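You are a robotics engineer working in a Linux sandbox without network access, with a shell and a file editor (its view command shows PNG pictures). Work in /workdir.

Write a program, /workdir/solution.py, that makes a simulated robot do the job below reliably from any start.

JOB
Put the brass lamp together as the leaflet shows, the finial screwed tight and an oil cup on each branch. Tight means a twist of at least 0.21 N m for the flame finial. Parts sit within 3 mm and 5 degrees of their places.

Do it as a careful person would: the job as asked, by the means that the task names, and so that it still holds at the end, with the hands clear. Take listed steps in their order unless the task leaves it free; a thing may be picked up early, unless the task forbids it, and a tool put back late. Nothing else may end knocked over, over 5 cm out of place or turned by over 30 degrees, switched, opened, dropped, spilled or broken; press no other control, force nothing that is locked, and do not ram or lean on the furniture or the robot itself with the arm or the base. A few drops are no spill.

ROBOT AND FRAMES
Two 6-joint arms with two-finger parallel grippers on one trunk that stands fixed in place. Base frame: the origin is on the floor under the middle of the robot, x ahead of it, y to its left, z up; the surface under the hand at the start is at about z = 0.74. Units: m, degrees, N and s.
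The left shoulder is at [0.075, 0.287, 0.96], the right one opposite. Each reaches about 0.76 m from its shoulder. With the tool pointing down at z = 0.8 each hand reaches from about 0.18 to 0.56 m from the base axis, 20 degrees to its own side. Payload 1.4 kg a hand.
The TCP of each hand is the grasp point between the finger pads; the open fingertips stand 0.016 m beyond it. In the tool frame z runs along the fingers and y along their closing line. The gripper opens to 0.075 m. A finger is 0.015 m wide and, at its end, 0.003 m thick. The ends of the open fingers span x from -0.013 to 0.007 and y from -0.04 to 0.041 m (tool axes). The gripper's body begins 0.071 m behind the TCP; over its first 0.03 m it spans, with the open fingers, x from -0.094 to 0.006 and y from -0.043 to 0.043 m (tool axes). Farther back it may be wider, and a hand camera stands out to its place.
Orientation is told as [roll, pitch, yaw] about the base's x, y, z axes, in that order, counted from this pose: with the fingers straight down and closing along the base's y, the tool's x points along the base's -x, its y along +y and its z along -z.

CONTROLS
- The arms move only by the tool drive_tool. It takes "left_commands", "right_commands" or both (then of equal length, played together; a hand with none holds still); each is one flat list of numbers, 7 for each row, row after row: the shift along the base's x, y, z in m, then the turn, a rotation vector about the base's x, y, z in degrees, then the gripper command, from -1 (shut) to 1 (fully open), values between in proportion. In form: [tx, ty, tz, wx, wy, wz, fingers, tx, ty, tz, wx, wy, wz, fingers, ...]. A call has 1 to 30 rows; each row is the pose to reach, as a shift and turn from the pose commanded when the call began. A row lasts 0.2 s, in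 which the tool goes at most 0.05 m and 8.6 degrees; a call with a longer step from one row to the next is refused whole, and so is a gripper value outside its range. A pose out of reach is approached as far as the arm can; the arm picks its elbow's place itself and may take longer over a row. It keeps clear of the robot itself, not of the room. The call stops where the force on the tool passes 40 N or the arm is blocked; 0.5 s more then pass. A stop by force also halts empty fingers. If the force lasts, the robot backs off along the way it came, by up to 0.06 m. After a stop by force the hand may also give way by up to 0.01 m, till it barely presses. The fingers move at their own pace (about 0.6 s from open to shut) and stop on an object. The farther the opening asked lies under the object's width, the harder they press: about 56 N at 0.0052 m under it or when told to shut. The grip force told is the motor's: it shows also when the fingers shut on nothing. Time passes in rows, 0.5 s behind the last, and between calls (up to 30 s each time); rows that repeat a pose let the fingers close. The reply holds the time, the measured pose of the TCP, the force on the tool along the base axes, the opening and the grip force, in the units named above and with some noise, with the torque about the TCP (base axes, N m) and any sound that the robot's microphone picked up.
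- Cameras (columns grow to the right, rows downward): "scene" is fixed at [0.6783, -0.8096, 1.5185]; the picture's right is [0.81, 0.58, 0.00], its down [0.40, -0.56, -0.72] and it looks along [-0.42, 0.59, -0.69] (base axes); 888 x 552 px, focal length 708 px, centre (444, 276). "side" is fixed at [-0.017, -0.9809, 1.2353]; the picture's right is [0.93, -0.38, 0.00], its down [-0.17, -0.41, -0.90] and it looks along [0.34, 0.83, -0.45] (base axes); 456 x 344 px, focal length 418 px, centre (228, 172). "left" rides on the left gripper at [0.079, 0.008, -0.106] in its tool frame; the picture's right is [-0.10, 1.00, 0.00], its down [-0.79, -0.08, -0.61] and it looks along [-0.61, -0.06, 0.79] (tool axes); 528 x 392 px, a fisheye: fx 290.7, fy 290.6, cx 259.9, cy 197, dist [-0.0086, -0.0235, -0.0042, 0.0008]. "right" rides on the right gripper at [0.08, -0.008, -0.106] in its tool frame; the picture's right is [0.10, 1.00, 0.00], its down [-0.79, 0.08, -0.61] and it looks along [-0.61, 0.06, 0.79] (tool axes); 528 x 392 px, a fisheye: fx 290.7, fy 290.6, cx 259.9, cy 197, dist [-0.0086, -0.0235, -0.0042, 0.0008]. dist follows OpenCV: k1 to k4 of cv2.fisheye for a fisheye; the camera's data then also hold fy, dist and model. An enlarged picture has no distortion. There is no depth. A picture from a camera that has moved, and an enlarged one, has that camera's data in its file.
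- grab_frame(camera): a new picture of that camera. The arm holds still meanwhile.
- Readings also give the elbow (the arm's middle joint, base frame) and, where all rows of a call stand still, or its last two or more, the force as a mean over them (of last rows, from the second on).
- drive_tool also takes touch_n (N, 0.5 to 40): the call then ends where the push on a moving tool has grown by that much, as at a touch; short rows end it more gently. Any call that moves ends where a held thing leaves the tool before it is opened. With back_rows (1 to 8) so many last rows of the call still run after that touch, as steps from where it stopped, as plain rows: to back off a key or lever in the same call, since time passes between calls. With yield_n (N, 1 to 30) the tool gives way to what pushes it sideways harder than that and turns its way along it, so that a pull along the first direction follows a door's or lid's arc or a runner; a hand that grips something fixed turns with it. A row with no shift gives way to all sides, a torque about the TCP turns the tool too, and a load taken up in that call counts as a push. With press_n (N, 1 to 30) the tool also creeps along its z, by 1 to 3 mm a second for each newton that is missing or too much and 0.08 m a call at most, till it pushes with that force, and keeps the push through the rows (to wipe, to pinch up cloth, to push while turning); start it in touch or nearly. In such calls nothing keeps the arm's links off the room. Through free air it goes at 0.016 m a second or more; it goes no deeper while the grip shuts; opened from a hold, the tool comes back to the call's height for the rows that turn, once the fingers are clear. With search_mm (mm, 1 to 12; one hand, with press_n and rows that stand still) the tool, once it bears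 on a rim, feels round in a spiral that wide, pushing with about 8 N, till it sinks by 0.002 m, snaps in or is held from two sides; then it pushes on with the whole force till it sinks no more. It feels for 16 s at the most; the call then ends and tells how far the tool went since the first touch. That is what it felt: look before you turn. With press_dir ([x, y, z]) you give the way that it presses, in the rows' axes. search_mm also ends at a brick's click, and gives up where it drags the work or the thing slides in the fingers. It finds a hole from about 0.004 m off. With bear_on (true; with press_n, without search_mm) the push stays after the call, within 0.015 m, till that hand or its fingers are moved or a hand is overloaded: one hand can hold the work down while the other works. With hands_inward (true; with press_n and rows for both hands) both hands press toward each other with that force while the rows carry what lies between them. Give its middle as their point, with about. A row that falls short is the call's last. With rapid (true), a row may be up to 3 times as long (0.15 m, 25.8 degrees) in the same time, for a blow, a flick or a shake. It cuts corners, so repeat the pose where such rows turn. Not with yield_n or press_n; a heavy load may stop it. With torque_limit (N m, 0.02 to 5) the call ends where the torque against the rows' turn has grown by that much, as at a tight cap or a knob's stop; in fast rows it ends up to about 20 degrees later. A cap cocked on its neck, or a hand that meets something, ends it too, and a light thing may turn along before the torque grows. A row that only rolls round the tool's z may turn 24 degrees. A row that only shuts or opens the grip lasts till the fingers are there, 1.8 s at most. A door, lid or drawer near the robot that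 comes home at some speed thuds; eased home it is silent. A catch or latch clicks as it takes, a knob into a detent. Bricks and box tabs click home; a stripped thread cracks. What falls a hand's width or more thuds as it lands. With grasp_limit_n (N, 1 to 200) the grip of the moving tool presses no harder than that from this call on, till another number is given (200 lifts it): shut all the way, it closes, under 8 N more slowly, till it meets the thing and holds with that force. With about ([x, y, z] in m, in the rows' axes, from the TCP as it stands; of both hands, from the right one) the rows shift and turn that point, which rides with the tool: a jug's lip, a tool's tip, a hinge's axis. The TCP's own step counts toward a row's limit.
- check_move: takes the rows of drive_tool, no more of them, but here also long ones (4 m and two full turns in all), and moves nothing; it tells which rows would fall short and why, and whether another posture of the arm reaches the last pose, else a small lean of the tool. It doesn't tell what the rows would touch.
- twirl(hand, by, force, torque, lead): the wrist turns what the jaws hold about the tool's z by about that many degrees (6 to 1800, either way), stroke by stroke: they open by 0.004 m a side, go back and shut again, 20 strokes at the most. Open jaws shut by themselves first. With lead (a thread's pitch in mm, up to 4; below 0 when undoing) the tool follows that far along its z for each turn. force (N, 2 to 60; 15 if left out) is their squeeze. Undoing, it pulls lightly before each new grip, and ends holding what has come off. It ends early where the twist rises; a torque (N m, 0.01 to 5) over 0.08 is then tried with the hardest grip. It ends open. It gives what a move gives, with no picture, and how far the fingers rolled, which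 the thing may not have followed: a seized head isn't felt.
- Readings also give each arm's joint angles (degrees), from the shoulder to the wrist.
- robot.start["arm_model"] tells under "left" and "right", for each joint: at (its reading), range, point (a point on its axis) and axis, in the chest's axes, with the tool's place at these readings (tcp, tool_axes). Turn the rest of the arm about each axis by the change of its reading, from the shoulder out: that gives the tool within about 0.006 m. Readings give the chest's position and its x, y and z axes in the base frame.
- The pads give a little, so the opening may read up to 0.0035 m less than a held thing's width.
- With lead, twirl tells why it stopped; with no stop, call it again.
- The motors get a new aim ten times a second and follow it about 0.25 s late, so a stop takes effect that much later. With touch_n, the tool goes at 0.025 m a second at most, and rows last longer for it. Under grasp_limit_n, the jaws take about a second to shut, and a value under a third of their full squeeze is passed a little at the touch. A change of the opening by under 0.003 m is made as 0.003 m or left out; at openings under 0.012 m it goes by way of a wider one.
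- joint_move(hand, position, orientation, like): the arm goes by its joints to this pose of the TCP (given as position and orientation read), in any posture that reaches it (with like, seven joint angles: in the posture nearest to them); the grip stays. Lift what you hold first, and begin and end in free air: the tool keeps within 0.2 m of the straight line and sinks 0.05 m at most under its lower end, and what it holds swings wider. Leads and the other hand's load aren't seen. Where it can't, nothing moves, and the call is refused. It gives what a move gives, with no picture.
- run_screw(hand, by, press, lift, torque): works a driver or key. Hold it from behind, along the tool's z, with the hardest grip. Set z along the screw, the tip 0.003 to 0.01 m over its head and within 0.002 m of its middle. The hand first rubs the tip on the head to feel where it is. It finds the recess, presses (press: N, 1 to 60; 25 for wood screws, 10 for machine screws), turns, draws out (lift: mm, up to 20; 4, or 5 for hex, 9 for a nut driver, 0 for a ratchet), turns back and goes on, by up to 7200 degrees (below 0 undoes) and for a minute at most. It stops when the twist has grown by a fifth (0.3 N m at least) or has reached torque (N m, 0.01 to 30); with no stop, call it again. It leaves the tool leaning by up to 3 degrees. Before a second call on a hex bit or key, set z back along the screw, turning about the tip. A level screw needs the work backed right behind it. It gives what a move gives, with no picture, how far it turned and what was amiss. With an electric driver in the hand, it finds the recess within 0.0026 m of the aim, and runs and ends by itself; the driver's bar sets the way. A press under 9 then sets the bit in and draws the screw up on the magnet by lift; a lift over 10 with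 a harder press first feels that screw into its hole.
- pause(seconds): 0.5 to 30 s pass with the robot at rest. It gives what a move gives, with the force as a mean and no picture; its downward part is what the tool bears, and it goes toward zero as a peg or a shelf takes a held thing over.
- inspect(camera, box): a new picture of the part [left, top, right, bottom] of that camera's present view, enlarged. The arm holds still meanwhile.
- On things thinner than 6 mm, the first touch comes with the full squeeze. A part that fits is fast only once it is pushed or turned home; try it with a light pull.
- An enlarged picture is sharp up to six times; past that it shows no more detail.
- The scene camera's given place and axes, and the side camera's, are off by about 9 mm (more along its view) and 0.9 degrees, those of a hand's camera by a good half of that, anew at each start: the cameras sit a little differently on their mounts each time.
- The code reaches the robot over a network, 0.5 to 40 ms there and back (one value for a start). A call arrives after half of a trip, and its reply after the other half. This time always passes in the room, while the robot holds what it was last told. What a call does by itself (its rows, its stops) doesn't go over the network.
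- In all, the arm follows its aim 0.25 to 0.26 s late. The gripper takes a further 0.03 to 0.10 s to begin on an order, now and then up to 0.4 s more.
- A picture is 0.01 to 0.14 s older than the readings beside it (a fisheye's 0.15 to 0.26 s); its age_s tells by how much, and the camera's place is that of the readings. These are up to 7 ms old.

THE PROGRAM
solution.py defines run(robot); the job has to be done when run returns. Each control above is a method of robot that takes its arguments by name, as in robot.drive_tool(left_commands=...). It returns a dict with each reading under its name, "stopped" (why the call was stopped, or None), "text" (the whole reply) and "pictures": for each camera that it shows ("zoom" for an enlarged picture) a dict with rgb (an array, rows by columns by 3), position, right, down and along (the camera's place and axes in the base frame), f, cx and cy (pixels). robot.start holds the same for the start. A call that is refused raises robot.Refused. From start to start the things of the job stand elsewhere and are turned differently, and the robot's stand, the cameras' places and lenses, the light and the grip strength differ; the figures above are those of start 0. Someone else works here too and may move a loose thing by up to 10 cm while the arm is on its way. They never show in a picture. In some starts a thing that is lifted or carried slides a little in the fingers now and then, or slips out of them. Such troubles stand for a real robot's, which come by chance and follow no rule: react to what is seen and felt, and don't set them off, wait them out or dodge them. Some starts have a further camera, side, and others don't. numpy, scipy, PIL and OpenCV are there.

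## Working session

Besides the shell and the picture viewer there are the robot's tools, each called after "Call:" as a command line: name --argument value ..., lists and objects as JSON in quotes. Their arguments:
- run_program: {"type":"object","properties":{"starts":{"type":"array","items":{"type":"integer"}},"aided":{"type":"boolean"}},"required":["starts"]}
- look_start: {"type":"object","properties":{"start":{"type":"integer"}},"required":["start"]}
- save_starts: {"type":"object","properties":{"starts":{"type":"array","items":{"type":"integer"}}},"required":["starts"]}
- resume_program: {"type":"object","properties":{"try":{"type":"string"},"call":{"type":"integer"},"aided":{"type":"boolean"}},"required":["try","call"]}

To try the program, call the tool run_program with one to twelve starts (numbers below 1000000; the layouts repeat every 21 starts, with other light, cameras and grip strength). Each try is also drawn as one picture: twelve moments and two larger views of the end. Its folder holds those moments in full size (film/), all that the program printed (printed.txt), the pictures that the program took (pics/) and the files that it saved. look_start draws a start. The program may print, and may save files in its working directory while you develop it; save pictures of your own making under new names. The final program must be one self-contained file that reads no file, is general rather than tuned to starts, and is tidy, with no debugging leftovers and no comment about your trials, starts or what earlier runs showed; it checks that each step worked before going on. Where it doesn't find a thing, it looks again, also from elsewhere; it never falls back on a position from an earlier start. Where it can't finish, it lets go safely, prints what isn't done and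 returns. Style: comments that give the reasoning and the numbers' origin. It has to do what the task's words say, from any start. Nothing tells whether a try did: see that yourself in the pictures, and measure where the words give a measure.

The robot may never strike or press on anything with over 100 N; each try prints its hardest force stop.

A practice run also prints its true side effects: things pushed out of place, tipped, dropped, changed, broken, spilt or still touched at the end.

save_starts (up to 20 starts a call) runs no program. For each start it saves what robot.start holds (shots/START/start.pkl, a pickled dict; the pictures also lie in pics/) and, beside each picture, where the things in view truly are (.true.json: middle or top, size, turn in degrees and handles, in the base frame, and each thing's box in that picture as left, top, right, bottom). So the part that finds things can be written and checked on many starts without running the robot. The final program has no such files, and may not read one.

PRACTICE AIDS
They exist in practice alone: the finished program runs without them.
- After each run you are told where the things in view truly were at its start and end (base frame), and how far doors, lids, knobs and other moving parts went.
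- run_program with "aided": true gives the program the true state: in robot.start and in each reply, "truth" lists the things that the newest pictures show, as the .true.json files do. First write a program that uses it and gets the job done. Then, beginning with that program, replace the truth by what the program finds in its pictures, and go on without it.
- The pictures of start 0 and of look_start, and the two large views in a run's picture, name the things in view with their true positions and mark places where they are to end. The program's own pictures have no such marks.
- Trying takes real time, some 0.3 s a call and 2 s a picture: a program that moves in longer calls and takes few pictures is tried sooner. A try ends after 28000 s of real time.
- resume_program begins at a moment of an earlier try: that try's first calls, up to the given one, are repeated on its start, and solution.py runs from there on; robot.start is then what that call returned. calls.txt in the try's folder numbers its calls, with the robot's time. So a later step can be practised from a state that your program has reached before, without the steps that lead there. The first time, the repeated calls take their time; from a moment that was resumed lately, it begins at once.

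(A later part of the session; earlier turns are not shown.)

```bash
cd /workdir; cat src/arm.py src/space.py
```

```text
from edges import *


# --- The arms ------------------------------------------------------------------------------------------------

# N: each part's volume, in brass
WEIGHT = {'dish': 2.2, 'stout': 1.7, 'ring': 3.1, 'slim': 1.2, 'branch': 1.1, 'bowl': 2.2, 'bead': 0.6, 'finial': 0.85, 'cup': 0.65}


def finger_balls():
    """Balls that fill one finger, as x, y, z, radius in m, with y counted from the middle of the shut jaws."""
    cuts = np.array(DIMS['finger'])[::-1]
    balls = []
    for z in (14.8, 12.5, 9.5, 6, 2, -3, -9, -16, -24, -33, -43, -53):
        front, back, gap, thick = (np.interp(z, cuts[:, 0], cuts[:, k]) for k in range(1, 5))
        r = thick / 2
        count = int((front - back - 2 * r) / max(3, 1.6 * r)) + 2
        balls += [(x, gap + r, z, r) for x in np.linspace(front - r, back + r, count)]
    return np.array(balls) / 1000


FINGER_BALLS = finger_balls()
# The rails and the motor of the gripper, then the camera on its stalk; the task gives the outer measures.
PALM_BALLS = np.array([(x, y, -72, 15) for x in (-81, -56, -31, -6) for y in (-35, -12, 12, 35)]
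                      + [(-44, 0, z, 36) for z in (-108, -138, -168)] + [(-82, 0, -105, 20)]
                      + [(x, 0, -117, 10) for x in (0, 16, 32, 48, 64)] + [(85, 0, -115, 20)]) / 1000
TIPS = np.tile(FINGER_BALLS[:, 2] > -0.03, 2)
SHUT_BALLS = np.vstack([FINGER_BALLS, FINGER_BALLS * [1, -1, 1, 1], PALM_BALLS])
JAW = np.r_[np.repeat([0.5, -0.5], len(FINGER_BALLS)), np.zeros(len(PALM_BALLS))]


def hand_balls(T, width):
    """Centres and radii of the gripper's balls at given poses and openings: the two fingers first."""
    return apply(T, SHUT_BALLS[:, :3]) + (np.asarray(width)[..., None] * JAW)[..., None] * T[..., None, :3, 1], SHUT_BALLS[:, 3]


def link_balls(side, q):
    """Centres and radii of balls round the links, sized from pictures of the robot."""
    _, points, axes = forward(side, q)
    _, shoulder, elbow, knuckle, wrist, _ = np.moveaxis(points, -2, 0)
    balls = [(wrist, 0.042), (wrist - 0.065 * axes[..., 4, :], 0.046), (knuckle, 0.052), (elbow, 0.058)]
    balls += [(elbow + (knuckle - elbow) * t, 0.05) for t in (0.2, 0.4, 0.6, 0.8)]
    balls += [(shoulder + (elbow - shoulder) * t, r) for t, r in ((0, 0.055), (0.27, 0.044), (0.52, 0.042), (0.77, 0.042))]
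    return np.stack([c for c, _ in balls], -2), np.array([r for _, r in balls])


def between(poses, shift, degrees):
    """The way from the first pose through the others, in steps of at most that shift (m) and turn."""
    rows = []
    for here, ahead in zip(poses, poses[1:]):
        step = difference(ahead, here)
        count = int(max(norm(step[:3]) / shift, np.degrees(norm(step[3:])) / degrees)) + 1
        rows += [nudged(here, step * k / count) for k in range(1, count + 1)]
    return rows


class Arm:
    """One arm: its motion, and its true tool pose T as the filter's correction of the reading."""
    # Doubts of the joints' zeros, of the gripper's seat on the wrist, and of the sag and play that change as
    # the arm moves. The task puts the whole at some millimetres and 2 to 6 degrees.
    ZEROS, SEAT, PLAY = np.radians(0.8), doubt(0.004, 3), doubt(0.001, 0.25)
    # Degrees by which each link is measured to trail its aim. In the first joint, which no weight holds to one
    # side, part of that is backlash: the readings do not show it, though it is 2.5 mm at the tool.
    FRICTION, BACKLASH = np.array([0.27, 0.23, 0.23, 0.22, 0.16, 0.15]), 0.15
    STIFFNESS = np.radians([80, 80, 80, 10, 10, 10])    # N m a degree, measured: 3 N bend the arm by 0.02 m
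    SAG = np.array([0.5, 0.7, 0.7, 1.5, 1.2, 0.8])      # the most degrees that this leaves unexplained

    def __init__(self, bench, side):
        self.bench, self.side = bench, side
        self.index, self.errors = bench.belief.enrol(self, 18), np.zeros(18)
        self.loose = slice(self.index.stop - 6, self.index.stop)
        blocks = np.eye(6) * self.ZEROS ** 2, self.SEAT, self.PLAY
        bench.belief.cov[self.index, self.index] = sum(np.kron(np.diag(k), C) for k, C in zip(np.eye(3), blocks))
        self.read = self.command = read_pose(bench.robot.start, side)
        self.swivel = inverse(side, self.read)[0][0]
        self.note(bench.robot.start)
        self.opening, self.sag = self.width, np.zeros(6)
        self.held = self.pad = self.span = None
        self.lens = View(bench.robot.start['pictures'][side])
        self.camera = Frame(bench.belief, self.lens.read, doubt(0.0045, 0.3), self)

    def basis(self, q):
        """How each of the errors moves the tool at these joint angles."""
        T, points, axes = forward(self.side, q)
        return np.hstack([np.vstack([np.cross(axes, T[:3, 3] - points).T, axes.T]),
                          np.kron(np.eye(2), T[:3, :3]), np.eye(6)])

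    def nudge(self, x):
        self.errors = self.errors + x
        self.T = nudged(self.read, self.slopes @ self.errors)

    def motion(self, at):
        J = np.zeros((6, len(self.bench.belief.cov)))
        J[:, self.index] = lever(at - self.T[:3, 3]) @ self.slopes
        return J

    def loosen(self, cov):
        self.bench.belief.cov[self.loose, self.loose] += cov

    def note(self, reply):
        """Take in a reading. What was learned of the sag and play fades over about 0.1 m or 30 degrees."""
        self.width, self.force = reply[self.side + '_grip_width'], np.array(reply[self.side + '_contact_force'])
        self.twist = reply[self.side + '_ft_torque'][2]
        self.q = inverse(self.side, read_pose(reply, self.side))[0]
        self.q[0] = self.swivel = np.clip(self.swivel, self.q[0] - self.BACKLASH, self.q[0] + self.BACKLASH)
        before, self.read = self.read, forward(self.side, self.q)[0]
        self.slopes = self.basis(self.q)
        moved = difference(self.read, before)
        moved = norm(moved[:3]) / 0.1 + norm(moved[3:]) / 0.5
        kept = np.exp(-moved)
        self.bench.belief.cov[self.loose] *= kept
        self.bench.belief.cov[:, self.loose] *= kept
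        backlash = self.slopes[:, 0] * np.radians(self.BACKLASH) * (min(moved / 0.01, 1) * 0.3 + 0.5 * (1 - kept))
        self.loosen((1 - kept ** 2) * self.PLAY + np.outer(backlash, backlash))
        self.nudge(np.r_[np.zeros(12), (kept - 1) * self.errors[12:]])

    def reach(self, T):
        """Joint angles and room left for true tool poses, taking the arm's error to be as it is here."""
        return inverse(self.side, T @ inv(self.T) @ self.read)

    def posed(self, q):
        return forward(self.side, q)[0] @ inv(self.read) @ self.T

    def aim(self, T):
        """The reading at which the tool truly has the pose T."""
        return nudged(T, -self.basis(self.reach(T)[0]) @ self.errors)

    def balls(self, q=None, width=None):
        """Centres and radii of the balls of the hand and the links, now or at given joint angles."""
        hand = hand_balls(self.T if q is None else self.posed(q), self.width if width is None else width)
        links = link_balls(self.side, self.q if q is None else q)
        return np.concatenate([hand[0], links[0]], -2), np.r_[hand[1], links[1]]

    def droop(self, q):
        """Degrees by which the joints give under the part in the hand."""
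        if not self.holds():
            return 0 * q
        T, points, axes = forward(self.side, q)
        middle = apply(T @ self.held.frame.local, self.held.shape.centre)
        return WEIGHT[self.held.kind] * (axes * np.cross(UP, middle[..., None, :] - points)).sum(-1) / self.STIFFNESS

    def unbent(self):
        """The commanded pose at which the arm would stand as it does, if it touched nothing."""
        return forward(self.side, self.q - self.sag - self.droop(self.q))[0]

    def send(self, rows, **options):
        """One call of the drive, through the poses."""
        bench, steps = self.bench, np.array([difference(T, self.command) for T in rows])
        grip = np.full(len(rows), np.clip(self.opening / 0.0375 - 1, -1, 1))
        order = {self.side + '_commands': np.column_stack([steps[:, :3], np.degrees(steps[:, 3:]), grip]).ravel().tolist()}
        # A row that falls short would move the commanded pose without a word, so the robot is asked first.
        if np.abs(steps).max() > 0.005 and any('short' in key for key in bench.call('check_move', **order)):
            log('SHORT', bench.robot.last['text'], len(rows), self.q, inverse(self.side, rows[-1]))  # DEV
            raise Trouble(f'the {self.side} arm would fall short')
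        reply = bench.call('drive_tool', **order, **options)
        for arm in bench.arms:
            arm.note(reply)
        self.command = self.unbent() if reply['stopped'] else rows[-1]
        if reply['stopped']:
            raise Trouble(f'the {self.side} arm was stopped: {reply["stopped"]}')

    def play(self, poses, **options):
        """Command the poses in turn, in rows that keep within 0.05 m and 8.6 degrees, and come to rest:
        the arm trails by 0.25 s, and a picture may be as much older than its readings."""
        rows = between([self.command, *poses], 0.045, 7.5)
        rows += rows[-1:] * 2
        while rows:
            turns = [norm(difference(T, self.command)[3:]) for T in rows[:30]]
            count = np.argmax(np.append(turns, np.inf) > 2.5)
            self.send(rows[:count], **options)
            rows = rows[count:]
        for _ in range(2):
            behind = difference(self.unbent(), self.command)
            if norm(behind[:3]) < 0.025 and norm(behind[3:]) < 0.12:
                return
            log('astray', self.side, behind * 1000, self.force, self.q)  # DEV
            self.send([self.command] * 5)
        raise Trouble(f'the {self.side} arm is held up')

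    def steer(self, q, free=True):
        """Go through the postures, each joint aimed ahead by its friction and above by its sag.

        The sag is learned only in free air; in touch, what the tool falls short by tells the push."""
        way = np.clip(np.diff(q, axis=0, prepend=[self.q]) / 0.15, -1, 1)
        aims = q - self.sag - self.droop(q) + self.FRICTION * way
        for swivel in q[:, 0]:
            self.swivel = np.clip(self.swivel, swivel - self.BACKLASH, swivel + self.BACKLASH)
        self.play(forward(self.side, aims)[0])
        if free:
            behind = self.q - aims[-1] - self.droop(self.q)
            DEV.bend(self, behind, way[-1], len(q))  # DEV
            trust = (0.8 if len(q) > 4 else 0.4) * (np.abs(way[-1]) == 1)
            self.sag += trust * (behind + self.FRICTION * way[-1] - self.sag)
            self.sag = np.clip(np.clip(self.sag, behind - 2 * self.FRICTION, behind + 2 * self.FRICTION), -self.SAG, self.SAG)

    def follow(self, poses, pace=0.015, free=True):
        """Go straight from one true pose to the next, at most pace (m) in a row."""
        q, room = inverse(self.side, np.array(between([self.read, *map(self.aim, poses)], pace, 330 * pace)))
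        if room.min() < min(-1, room[0]):
            raise Trouble(f'a pose is out of the {self.side} arm\'s reach')
        self.steer(q, free)

    def settle(self, T, within, tries=4):
        """Go to a pose close by, and again if the tool is not within so many m of it."""
        for _ in range(tries):
            error = difference(T, self.T)
            if norm(error[:3]) < within and norm(error[3:]) < 0.008 + within * 4:
                return
            self.follow([T])
            log('      settle', difference(T, self.T) * 1000, self.sag * 10)  # DEV

    def holds(self):
        """Whether the fingers still stand about as far apart as when they took the thing."""
        return self.held is not None and self.width > 0.6 * self.span

    def relax(self):
        """Stop pushing: aim the arm at where it is."""
        self.steer(self.q[None], free=False)

    def grip(self, opening, force=None):
        """Set the opening; with a force, shut on a thing."""
        if opening and self.holds():
            raise Trouble(f'the {self.side} hand is not free')
        self.opening = opening
        self.play([self.command], **({'grasp_limit_n': force} if force else {}))
from arm import *


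# --- Keeping clear -------------------------------------------------------------------------------------------

TRUNK = np.array([[-0.2, -0.42, 0.0], [0.125, 0.42, 0.89]])     # corners of the plate that carries the arms
CLEAR = 0.015       # m kept round the hand on free moves: several times the error of a fast move


class Space:
    """Everything that one arm has to keep clear of, as it stands now."""

    def __init__(self, bench, arm, ignore=(), other=True):
        self.arm = arm
        things = [t for t in bench.things if t not in ignore and t is not arm.held]
        self.tree = cKDTree(np.vstack([bench.clutter] + [t.skin() for t in things]), balanced_tree=False, compact_nodes=False)
        self.other = bench.other(arm).balls() if other else None

    def clearance(self, q, width, load=None, floor=0.0):
        """Least free distance for each posture. Bulky parts of the arm count 5 mm larger than the fingertips.

        load: points of a held thing, in tool axes. floor: how much lower the table counts."""
        centres, radii = self.arm.balls(q, width)
        radii = radii + 0.005 * np.r_[~TIPS, np.ones(len(radii) - len(TIPS))]
        if load is not None:
            centres = np.concatenate([apply(self.arm.posed(q), load), centres], -2)
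            radii = np.r_[np.zeros(len(load)), radii]
        small = radii < 0.02
        gap = centres[..., 2] - TABLE + floor - radii
        for mine, far in ((small, 0.035), (~small, 0.09)):
            apart = self.tree.query(centres[..., mine, :], distance_upper_bound=far)[0]
            gap[..., mine] = np.minimum(gap[..., mine], apart - radii[mine])
        gap = gap.min(-1)
        # check_move shows that the robot keeps about 0.04 m from its plate and 0.015 m from its upper arm.
        ends, sizes = centres[..., :-4, :], radii[:-4]
        outside = np.maximum(np.maximum(TRUNK[0] - ends, ends - TRUNK[1]), 0)
        gap = np.minimum(gap, (norm(outside) - sizes).min(-1) - 0.034)
        hand = np.r_[:len(radii) - 40:5, len(radii) - 40:len(radii) - 12]
        upper = norm(centres[..., hand, None, :] - centres[..., None, -4:, :])
        gap = np.minimum(gap, (upper - radii[hand, None] - radii[-4:]).min((-1, -2)) - 0.01)
        if self.other is not None:
            mine, theirs = radii > 0.004, self.other[1] > 0.004
            apart = norm(centres[..., mine, None, :] - self.other[0][theirs])
            gap = np.minimum(gap, (apart - radii[mine, None] - self.other[1][theirs]).min((-1, -2)) - 0.01)
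        return gap

    def route(self, goal, width):
        """Joint angles along a free way to the goal: direct, or by way of one or two drawn postures."""
        arm, start = self.arm, self.arm.q
        load = arm.held.load() if arm.held else None
        ends = self.clearance(np.array([start, goal]), width, load)
        tips = arm.posed(np.array([start, goal]))[:, :3, 3]

        def leg(a, b):
            return a + np.linspace(0, 1, int(np.abs((b - a) * [1, 1, 1, 0.6, 0.5, 0.4]).max() / 2) + 2)[1:, None] * (b - a)

        def free(a, b):
            # Near an end that is itself tight, the way need only widen with the distance from it.
            for q in (leg(a, b)[3::4], leg(a, b)):
                if len(q):
                    away = norm(arm.posed(q)[:, None, :3, 3] - tips)
                    need = np.minimum((ends - 0.002 + 0.15 * away).min(1), CLEAR)
                    if (self.clearance(q, width, load) < need).any():
                        return False
            return True

        if free(start, goal):
            return leg(start, goal)
        draw = np.random.default_rng(0)
        for scatter in (8, 16, 28, 45):
            vias = start + draw.uniform(0, 1, (70, 1)) * (goal - start) + draw.normal(0, scatter, (70, 6))
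            vias = np.clip(vias - [0, 0.7 * scatter, 0, 0, 0, 0], Q_LOW + 8, Q_HIGH - 8)
            vias = vias[(arm.reach(arm.posed(vias))[1] > 5) & (self.clearance(vias, width, load) > 1.5 * CLEAR)]
            vias = vias[np.argsort(norm(vias - start) + norm(vias - goal))]
            outward, inward = [], []
            for via in vias[:25]:
                out, back = free(start, via), free(via, goal)
                if out and back:
                    return np.vstack([leg(start, via), leg(via, goal)])
                outward, inward = outward + [via] * out, inward + [via] * back
            for a in outward[:4]:
                for b in inward[:4]:
                    if free(a, b):
                        return np.vstack([leg(start, a), leg(a, b), leg(b, goal)])
        raise Trouble(f'no free way for the {arm.side} arm')

    def way_out(self, T, width, length=0.05):
        """The straight way off a tight place that gains room soonest: its end, and the least room on it."""
        back = -T[:3, 2]
        ways = unit([back, back + 0.4 * UP, back + UP, back + 3 * UP, UP, back * [1, 1, 0]]
                    + [back + 0.4 * sign * T[:3, 0] for sign in (1, -1)])
        steps = length * np.array([0.06, 0.12, 0.2, 0.3, 0.45, 0.7, 1.0])
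        poses = shifted(T, ways[:, None] * steps[:, None])
        q, room = self.arm.reach(poses)
        gap = np.where(room > 0, self.clearance(q, width, floor=0.003), -1)
        best = np.argmax(4 * gap.min(1) + np.minimum(gap, CLEAR).mean(1))
        return poses[best, -1], gap[best].min()


def travel(bench, arm, T, pace=0.04):
    """Take the arm to a true pose along a free way."""
    goal, room = inverse(arm.side, arm.aim(T))
    if room < 0:
        raise Trouble(f'a pose is out of the {arm.side} arm\'s reach')
    q = Space(bench, arm).route(goal, arm.width)
    poses, last, rows = forward(arm.side, q)[0], arm.read, []
    for k in range(len(q) - 1):
        step = difference(poses[k + 1], last)
        # Short rows near both ends, where things are close and the arm would cut corners.
        near = min(norm(poses[k, :3, 3] - end[:3, 3]) for end in (arm.read, poses[-1]))
        if max(norm(step[:3]), norm(step[3:]) / 3.2) > min(pace, 0.015 + near / 2):
            rows, last = rows + [k], poses[k]
    arm.steer(q[rows + [-1]])


def withdraw(bench, arm):
    """Draw the hand straight back out of wherever it is."""
    arm.follow([Space(bench, arm).way_out(arm.T, arm.width)[0]], 0.01, free=False)
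```

```bash
cd /workdir; cat src/bench.py src/grips.py src/plan.py
```

```text
from space import *


# --- The parts, the cameras, and looking at the one with the other -------------------------------------------

# How each kind can rest on the table: the upward direction in its own axes and the height of its origin (mm).
UPRIGHT = ((0, 0, 1), 0)
RESTS = {kind: [UPRIGHT] for kind in ('foot', 'dish', 'stout', 'ring', 'slim', 'bowl', 'bead', 'cup')}
RESTS['branch'] = [((0.06, 1, 0), 6.6), ((0.06, -1, 0), 6.6), ((-0.36, 0, 0.93), 17), ((0.06, 0, 1), 17)]
RESTS['finial'] = [((0.22, 0.954, -0.2), 14.8), ((-0.22, 0.954, -0.2), 14.8)]
PUT_WAYS = {'branch': 3, 'finial': 1}    # how many of these are steady enough to put a part down in
LYING, TEETER = ('branch', 'finial'), doubt(0.0007, 2)      # these rest less surely than on a flat foot
ROUND = ('foot', 'dish', 'stout', 'slim', 'bead')     # these look alike however they are turned
SYMMETRY = {'ring': 90, 'bowl': 72, 'cup': 72}        # and these after so many degrees
# How a part may come to lie after a fall, worked out from its shape.
FALLEN = {'dish': [((0, 0, -1), 20)], 'bowl': [((0, 0, -1), 26)], 'ring': [((0, 0, -1), 18), ((1, 0, 0), 29)],
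          'stout': [((1, 0, 0), 19.4), ((0.9, 0, 0.45), 9.5), ((0.9, 0, -0.45), 27.4)], 'slim': [((1, 0, 0), 13.2)],
          'bead': [((1, 0, 0), 14.9)], 'cup': [((0, 0, -1), 28), ((0.95, 0, 0.31), 12)], 'finial': [UPRIGHT, ((0, 0.98, -0.2), 13)]}
FIXTURES = ('leaflet', 'block')


def laid(kind, rest, R, place):
    """Poses of a part at rest in one of its ways, turned by R, with its middle over a place on the table."""
    up, height = unit(rest[0]), rest[1] / 1000
    R = R @ rot(unit(np.cross(up, UP) + [1e-9, 0, 0]) * np.radians(angle(up, UP)))
    return pose(R, (place - R @ SHAPE[kind].centre) * [1, 1, 0] + [0, 0, TABLE + height])


def resting(shift, degrees):
    """Doubt of a thing that lies on a level face: free to slide and to turn, but not to rise or lean."""
    return doubt([shift, shift, 0.0002], [0.15, 0.15, degrees])


class Thing:
    """A part of the lamp: loose on the table, held by an arm, or fitted to another part."""

    def __init__(self, bench, kind, T, cov):
        self.kind, self.shape = kind, SHAPE[kind]
        self.fitted, self.seen, self.lost = False, False, True
        self.failures, self.place, self.origin = [], None, T
        self.frame = Frame(bench.belief, T, cov)
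        self.shapes = [self.shape, SHAPE['rod']] if kind == 'foot' else [self.shape]

    @property
    def T(self):
        return self.frame.T

    @property
    def centre(self):
        return apply(self.T, self.shape.centre)

    def skin(self):
        return apply(self.T, np.vstack([shape.skin() for shape in self.shapes]))

    def failed(self, arm, grips):
        """A cost for the grips that are like one that has failed with this arm."""
        cost = np.zeros(len(grips))
        for who, G in self.failures:
            apart = norm(grips[:, :3, :3].reshape(-1, 9) - G[:3, :3].ravel()) + norm(grips[:, :3, 3] - G[:3, 3]) / 0.03
            cost += (who is arm) * 1.2 * np.exp(-apart / 0.6)
        return cost

    def load(self):
        """A thinned-out skin, in the axes of the hand that holds the thing."""
        points = self.shape.skin()
        return apply(self.frame.local, points[::len(points) // 80 + 1])


class Bench:
    """The robot, and all that it knows of the table."""

    def __init__(self, robot):
        self.robot, self.belief = robot, Belief()
        self.things, self.clutter = [], np.zeros((0, 3))
        self.arms = [Arm(self, side) for side in SIDES]
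        # The side camera is left out: it is not always there, and too far off to tell small parts apart.
        self.lenses = {name: View(robot.start['pictures'][name]) for name in ('scene', *SIDES)}
        T = self.lenses['scene'].read       # the task: off by about 9 mm, more along the view, and 0.9 degrees
        self.cameras = {'scene': Frame(self.belief, T, doubt([0.008, 0.008, 0.016], 0.8, T[:3, :3]))}
        self.cameras.update({arm.side: arm.camera for arm in self.arms})
        self.aimed = self.tight = self.checked = False      # the steps of the job that add no part

    def other(self, arm):
        return self.arms[arm is self.arms[0]]

    def fitted(self, kind):
        return [thing for thing in self.things if thing.kind == kind and thing.fitted]

    def loose(self, kind):
        return [thing for thing in self.things if thing.kind == kind and not thing.fitted]

    def lost(self):
        return [thing for thing in self.things if thing.lost and thing.kind not in FIXTURES]

    def call(self, control, **arguments):
        try:
            return getattr(self.robot, control)(**arguments)
        except self.robot.Refused as refusal:
            raise Trouble(f'{control} was refused: {refusal}') from refusal

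    def snap(self, name, at=None, radius=0.0):
        """A camera's whole picture, or an enlarged one of a ball round a point; None if that is out of sight."""
        view = None
        if at is None:
            view = View(self.call('grab_frame', camera=name)['pictures'][name])
        else:
            lens, P = self.lenses[name], apply(inv(self.cameras[name].T), at)
            middle, half = lens.project(P), max(radius / norm(P) * lens.f, lens.h / 12)
            if angle(P, UP) < 56 and (middle > 8).all() and (middle < [lens.w - 8, lens.h - 8]).all():
                low, high = np.maximum(middle - half, 0), np.minimum(middle + half, [lens.w, lens.h])
                box = [int(v) for v in (*low, *high)]
                view = View(self.call('inspect', camera=name, box=box)['pictures']['zoom'])
        if view:
            view.camera, view.name = self.cameras[name], name
        return view

    def screen(self, camera, but=None, fingers=True, arms=None, margin=0.0005):
        """A test of which points the arms, and the parts but one, hide from a camera."""
        solids = [(shape, inv(t.T), margin) for t in self.things if t is not but and not t.lost for shape in t.shapes]
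        balls = [np.zeros((0, 4))]
        for arm in self.arms if arms is None else arms:
            centres, radii = arm.balls()
            own = camera is arm.camera
            if fingers:
                solids += [(SHAPE[name], inv(arm.T @ pose(p=[0, sign * arm.width / 2, 0])), margin + 0.001 * (not own))
                           for name, sign in (('finger', 1), ('thumb', -1))]
            solids.append((SHAPE['palm'], inv(arm.T), 0.0))
            if not own:
                balls.append(np.column_stack([centres, radii])[len(TIPS) + 16:])
        balls = np.vstack(balls)

        def hidden(eye, X):
            ray, C = X - eye, balls[:, :3] - eye
            t = np.clip(ray @ C.T / (ray * ray).sum(1)[:, None], 0, 1)
            out = (norm(ray[:, None] * t[..., None] - C) < balls[:, 3]).any(1)
            for shape, back, grown in solids:
                if not out.all():
                    out[~out] = shape.hides(apply(back, eye), apply(back, X[~out]), grown)
            return out
        hidden.solids = [([k for k in SHAPE if SHAPE[k] is s][0], b, m) for s, b, m in solids]  # DEV
        return hidden

    def trace(self, view, thing, shape=None):
        """The thing's edges in a picture, as believed now."""
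        cov = self.belief.spread(thing.frame, view.camera, thing.T[:3, 3])
        return Trace(view, view.camera.T, shape or thing.shape, thing.T, cov, self.screen(view.camera, thing))

    def accept(self, trace, frame):
        self.belief.learn(frame, trace.view.camera, trace.T, trace.A, trace.b)

    def measure(self, view, thing, shape=None, need=0.6):
        """Fit the thing in a picture and learn from it. True if it is there, False if not, None if hidden."""
        trace = self.trace(view, thing, shape) if view else None
        if not trace or not trace.draw() or trace.share < 0.2:
            return None
        holder = thing.frame.parent if thing.frame.parent in self.arms else None
        before, best = self.belief.cov, None
        # The filter may be too sure: a part can slide or swing in the fingers. The wider the doubt that
        # a match needs, the better it has to be.
        for shift, degrees, toll in ((0, 0, 0), (0.002, 2, 0.08), (0.006, 8, 0.16), (0.006, 18, 0.18))[:3 + bool(holder)]:
            self.belief.cov, starts = before.copy(), []
            if shift:
                thing.frame.loosen(doubt(shift, degrees) if holder else resting(shift / 2, degrees * (thing.kind not in ROUND)))
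                for arm in self.arms:
                    arm.loosen(doubt(shift / 2, shift * 110))
                if holder:
                    swings = [(1, 2)] + [(0, 1.2), (2, 1.2)] * (degrees > 10)
                    starts = [about(apply(holder.T, holder.pad), turn(holder.T[:3, axis], sign * k * degrees)) @ thing.T
                              for axis, k in swings for sign in (1, -1)]
            trace = self.trace(view, thing, shape).search(starts)
            show(trace, (thing.kind if shape is not SHAPE['tip'] else 'tip') + '+' * bool(shift), need + toll)  # DEV
            if trace.worth - toll > (best[0] if best else need):
                best = trace.worth - toll, trace, self.belief.cov
            if best and best[0] > 0.74:
                break
        self.belief.cov = best[2] if best else before
        if best:
            self.accept(best[1], thing.frame)
        return bool(best)

    def calibrate(self, arm):
        """Find the camera's true seat on the hand from the outlines of the fingers, at two openings."""
        good = 0
        for opening in (0.03, 0.06):
            arm.grip(opening)
            for view in (self.snap(arm.side), self.snap(arm.side, apply(arm.T, [0, 0, -0.005]), 0.055)):
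                cov = self.belief.spread(arm, arm.camera, arm.T[:3, 3])
                trace = Trace(view, arm.camera.T, jaws(arm.width), arm.T, cov, self.screen(arm.camera, fingers=False))
                ray = unit(arm.T[:3, 3] - arm.camera.T[:3, 3])
                trace = trace.search([] if good else [shifted(arm.T, ray * d) for d in (-0.008, 0.008)])
                show(trace, 'jaws', 0.7)  # DEV
                if trace.worth > 0.7:
                    self.accept(trace, arm)
                    good += 1
        return good >= 3
from bench import *


# --- Ways to hold each part ----------------------------------------------------------------------------------

def girdle(height, width, cost=0.0):
    """Pinches across a turned part at one height, from every side."""
    return [((0, 0, height), (np.cos(a), np.sin(a), 0), width, cost) for a in np.radians(np.arange(0, 180, 15))]


def askew(middle, across, thick, long):
    """Pinches up to 30 degrees off square, on a lying part that the arm can barely reach."""
    return [(middle, tuple(turn([0, 1, 0], a) @ across), thick * np.cos(np.radians(a)) + long * abs(np.sin(np.radians(a))),
             1 + abs(a) / 30) for a in (-30, -15, 15, 30)]


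# Each pinch: its middle (mm) and its direction in the part's axes, the width there (mm), and a cost that
# ranks a grip on flat faces or a tall cylinder before one on a lip or a tube.
PINCHES = {
    'dish': girdle(15.5, 24), 'bowl': girdle(21.5, 24), 'ring': girdle(9.5, 58), 'bead': girdle(7, 30),
    'stout': girdle(20, 38.7), 'slim': girdle(25, 26.4),
    'cup': [((1.7 * x, 1.7 * y, 27), (x, y, 0), 46.6, 0) for x, y, _ in circle(1, 0, 5)]
    + [((-18.6 * x, -18.6 * y, 23.5), tuple(unit([x, y, k])), 4 + 5 * k, 1.5 + k) for x, y, _ in circle(1, 0, 5) for k in (0.5, 1)],
    'finial': girdle(5.7, 26) + [((0, 0, 33), (0, 1, 0), 6, 0.3), ((0, 0, 32), (1, 0, 0), 31, 1.0)]
    + askew((0, 0, 5.7), (1, 0, 0), 26, 10),
    'branch': [((3.5, 0, 9), (0, 1, 0), 11.6, 0), ((20, 0, 26), (0, 1, 0), 10, 0.6), ((45, 0, 7.5), (0, 1, 0), 10, 0.8),
               ((0, 0, -8.5), (1, 0, 0), 11.8, 0.3), ((20, 0, 20), (0, 0, 1), 23.5, 0.8),
               ((44.5, 0, 7.3), (0, 0, 1), 11, 0.8), ((60, 0, 20.5), (1, 0, 0), 20, 1.0), ((60, 0, 20.5), (0, 1, 0), 20, 1.0)]
    + askew((0, 0, -8.5), (1, 0, 0), 11.8, 15) + askew((60, 0, 20.5), (1, 0, 0), 20, 2) + askew((44.5, 0, 7.3), (0, 0, 1), 11, 12),
}
# Places on the pads to pinch with (mm, tool axes), and their cost: the deeper, the more room for error.
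PADS = (((-2, 0, 4), 0.0), ((0, 0, 8), 0.1), ((0.5, 0, 10.3), 0.2), ((1, 0, 12), 0.4))
SPARE = 0.009       # m between each open finger and the part
COMING = pose(p=np.outer([0, 0.01], -UP))[:, None]      # the open hand at the part, and on its way there


class Grips:
    """All grips on one kind of part that keep the hand off the rest of it; T is the tool in the part's axes."""
    known = {}

    def __init__(self, kind):
        tree, found, tested = cKDTree(SHAPE[kind].skin()), [], {}
        for middle, across, width, cost in PINCHES[kind]:
            first = unit(np.cross(across, UP if abs(across[2]) < 0.9 else [1, 0, 0]))
            ahead = turn(across, np.arange(0, 360, 10)) @ first
            R = np.vstack([np.stack([np.cross(y, ahead), y + 0 * ahead, ahead], -1) for y in np.outer([1, -1], across)])
            for pad, more in PADS:
                T = pose(R, (middle - R @ pad) / 1000)
                case = middle, pad, None if kind in ROUND + ('ring',) else across     # round parts: one side will do
                if case not in tested:
                    shut, wide = (tree.query(hand_balls(*hand)[0], distance_upper_bound=0.04)[0] - SHUT_BALLS[:, 3]
                                  for hand in ((T, width / 1000 + 0.0025), (T @ COMING, opened(width / 1000))))
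                    tested[case] = ((shut[:, :len(TIPS)].min(1) > 0.0003) & (shut[:, len(TIPS):].min(1) > 0.004)
                                    & (wide.min((0, 2)) > 0.0025))
                found += [(G, width / 1000, cost + more, np.array(pad) / 1000) for G in T[tested[case]]]
        self.T, self.width, self.cost, self.pad = map(np.array, zip(*found))

    @classmethod
    def of(cls, kind):
        if kind not in cls.known:
            cls.known[kind] = cls(kind)
        return cls.known[kind]


def opened(width, spare=SPARE):
    return np.minimum(width + 2 * spare, 0.075)


def standoff(T, by):
    """The tool drawn back from a part on the table: half along its fingers, half upward."""
    return shifted(T, by * unit(UP - T[..., :3, 2]))


def strain(arm, T):
    """Cost of tool poses that come near the end of a joint or of the reach; infinite beyond."""
    q, room = arm.reach(T)
    folded = np.maximum(np.abs(q[..., 4] - 90) - 55, 0) / 15    # wrist nearly locked: it swings wide for little
    return np.where(room > 1, 4 / np.maximum(room, 1) + folded, np.inf)


def crowding(gap, least):
    """Cost of a free distance: infinite under the least, and fading over the next centimetre."""
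    return np.where(gap > least, 0.8 * np.exp(np.minimum(least - gap, 0) / 0.004), np.inf)
from grips import *


# --- Choosing arm, grip and seat -----------------------------------------------------------------------------

ORDER = ['dish', 'stout', 'ring', 'slim', *['branch'] * 4, 'bowl', 'bead', 'finial', *['cup'] * 4]     # the leaflet's
ROD = 0.219         # height of the rod's tip
# Height at which each part sits on the rod: the foot's neck, then the parts' own heights added up.
LEVELS = {'dish': 0.0405, 'stout': 0.0605, 'ring': 0.1005, 'slim': 0.1185, 'bowl': 0.1685, 'bead': 0.1945,
          'finial': 0.2085}
STACK = ['foot', *LEVELS]
PEGS = {'branch': 0.016, 'cup': 0.009}      # length of a branch's tenon, and of its pin
FAIR = 2.6      # a way that costs more is so tight or so stretched that a detour is worth looking for


def cheapest(bound, surcharge, limit=np.inf, most=2400):
    """The least bound + surcharge and its place, the slow surcharge being worked out only where it may matter."""
    best, order = (limit, None), np.argsort(bound, axis=None)
    for start in range(0, min(order.size, most), 40):
        batch = order[start:start + 40]
        batch = batch[bound.flat[batch] < best[0] - 0.05]
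        if not len(batch):
            break
        total = bound.flat[batch] + surcharge(*np.unravel_index(batch, bound.shape))
        if total.min() < best[0]:
            best = total.min(), np.unravel_index(batch[total.argmin()], bound.shape)
    return best


class Spots:
    """Poses on the table, to take a thing from or to put it down at.

    drop: how far the fingers may reach under the thing, which then falls that little way."""

    def __init__(self, poses, extra=0.0, ignore=(), drop=0.0):
        self.poses, self.extra, self.ignore, self.drop = poses, extra, ignore, drop

    def bound(self, arm, T, pad):
        cost = strain(arm, T)
        near = np.isfinite(cost)
        centres, radii = hand_balls(T[near], 0.04)
        low = (centres[..., 2] - radii - 0.004 * (SHUT_BALLS[:, 2] < -0.03)).min(-1) - TABLE
        cost[near] += strain(arm, standoff(T[near], 0.04)) / 2 + np.where(low > 0.0008 - self.drop, np.maximum(-500 * low, 0), np.inf)
        return cost + self.extra

    def surcharge(self, space, T, pad, width):
        q = space.arm.reach(np.array([T, standoff(T, 0.02)]))[0]
        return crowding(space.clearance(q, opened(width), floor=0.005 + self.drop).min(0), 0.003)


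class Seats:
    """Poses on the lamp that a part may go to, straight down from depth above; each on its holder."""

    def __init__(self, kind, holders, places, ignore=()):
        self.kind, self.holders, self.places, self.ignore = kind, holders, np.array(places), ignore
        self.depth = PEGS[kind] if kind in PEGS else ROD - LEVELS[kind]

    @property
    def poses(self):
        return np.array([holder.T for holder in self.holders]) @ self.places

    def rest(self, holder, place):
        """How a part comes to rest at a place, and the doubt of that. A branch droops by its tenon's play."""
        droop = turn([0, 1, 0], 3.0 * (self.kind == 'branch'))
        yaw = 0 if self.kind in ROUND else 1.5 if self.kind == 'branch' else 4
        return holder.T @ place @ pose(droop), doubt([0.0005, 0.0005, 0.0015], [1, 1, yaw])

    def swing(self, T, pad):
        """Degrees by which the hand has to swing down round its pinch, lest the rod's tip meet the palm.

        The palm begins 0.056 m behind the pinch; from 66 degrees on, the rod passes in front of it."""
        over = TABLE + ROD + 0.006 - (T[..., 2, 3] + (T[..., 2, :3] * pad).sum(-1))
        need = np.minimum(np.degrees(np.arccos(0.056 / np.maximum(over, 0.056))), 66)
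        return np.maximum(need - np.degrees(np.arctan2(-T[..., 2, 0], -T[..., 2, 2])), 0) * (need > 0) * (self.kind in LEVELS)

    def bound(self, arm, T, pad):
        swing = self.swing(T, pad)
        top, low = shifted(T, (self.depth + 0.02) * UP), strain(arm, swung(T, pad, swing))
        # A part that is let go on the rod before it is down slides the rest of the way: possible, but rough.
        low = np.where(swing > 0, np.minimum(low, 3) + np.maximum(swing - 16, 0) / 20, low)
        return (strain(arm, top) + low) * 0.7

    def surcharge(self, space, T, pad, width):
        top, low = shifted(T, self.depth * UP), swung(T, pad, self.swing(T, pad))
        gap = space.clearance(space.arm.reach(np.array([top, low]))[0], opened(width, 0.003))
        slides = self.swing(T, pad) > 0
        return crowding(gap[0], 0.001) + np.minimum(crowding(gap[1], 0.001), np.where(slides, 2, np.inf))


def swung(T, pad, degrees):
    """The tool swung round the pinch, its camera's side going down."""
    R = turn([0, -1, 0], degrees)
    return T @ pose(R, pad - (R @ pad[..., None])[..., 0])


class Way:
    """The cheapest way to bring a thing from a pose on the table to one of the goal's poses."""

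    def __init__(self, bench, thing, goal, start=None, limit=np.inf, most=1200):
        self.cost, self.arm = limit, None
        grips, table = Grips.of(thing.kind), Spots(thing.T if start is None else start)
        for arm in bench.arms:
            picks = table.poses @ grips.T
            first = grips.cost + table.bound(arm, picks, None) + thing.failed(arm, grips.T)
            usable = np.flatnonzero(np.isfinite(first))
            T, pads, widths = goal.poses @ grips.T[usable, None], grips.pad[usable], grips.width[usable]
            bound = first[usable, None] + goal.bound(arm, T, pads[:, None])
            space = Space(bench, arm, [thing, *goal.ignore], other=False)
            order = np.argsort(bound.min(1, initial=np.inf))[:most]
            for batch in np.split(order, range(40, len(order), 40)):
                batch = batch[bound[batch].min(1, initial=np.inf) < self.cost - 0.05]
                if not len(batch):
                    break
                crowd = table.surcharge(space, picks[usable[batch]], None, widths[batch])
                cost, place = cheapest(bound[batch] + crowd[:, None], lambda i, j: goal.surcharge(
                    space, T[batch[i], j], pads[batch[i]], widths[batch[i]]), self.cost, 240)
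                if place:
                    self.cost, self.arm, self.grip, self.seat = cost, arm, usable[batch[place[0]]], place[1]


def best_seat(bench, arm, goal):
    """The goal's cheapest pose for what the arm holds, as it truly sits in the fingers."""
    T, space = goal.poses @ inv(arm.held.frame.local), Space(bench, arm, other=False)
    place = cheapest(goal.bound(arm, T, arm.pad), lambda j: goal.surcharge(space, T[j], arm.pad, arm.width))[1]
    if not place:
        raise Trouble(f'the {arm.held.kind} cannot be placed as it is held')
    return place[0]
```

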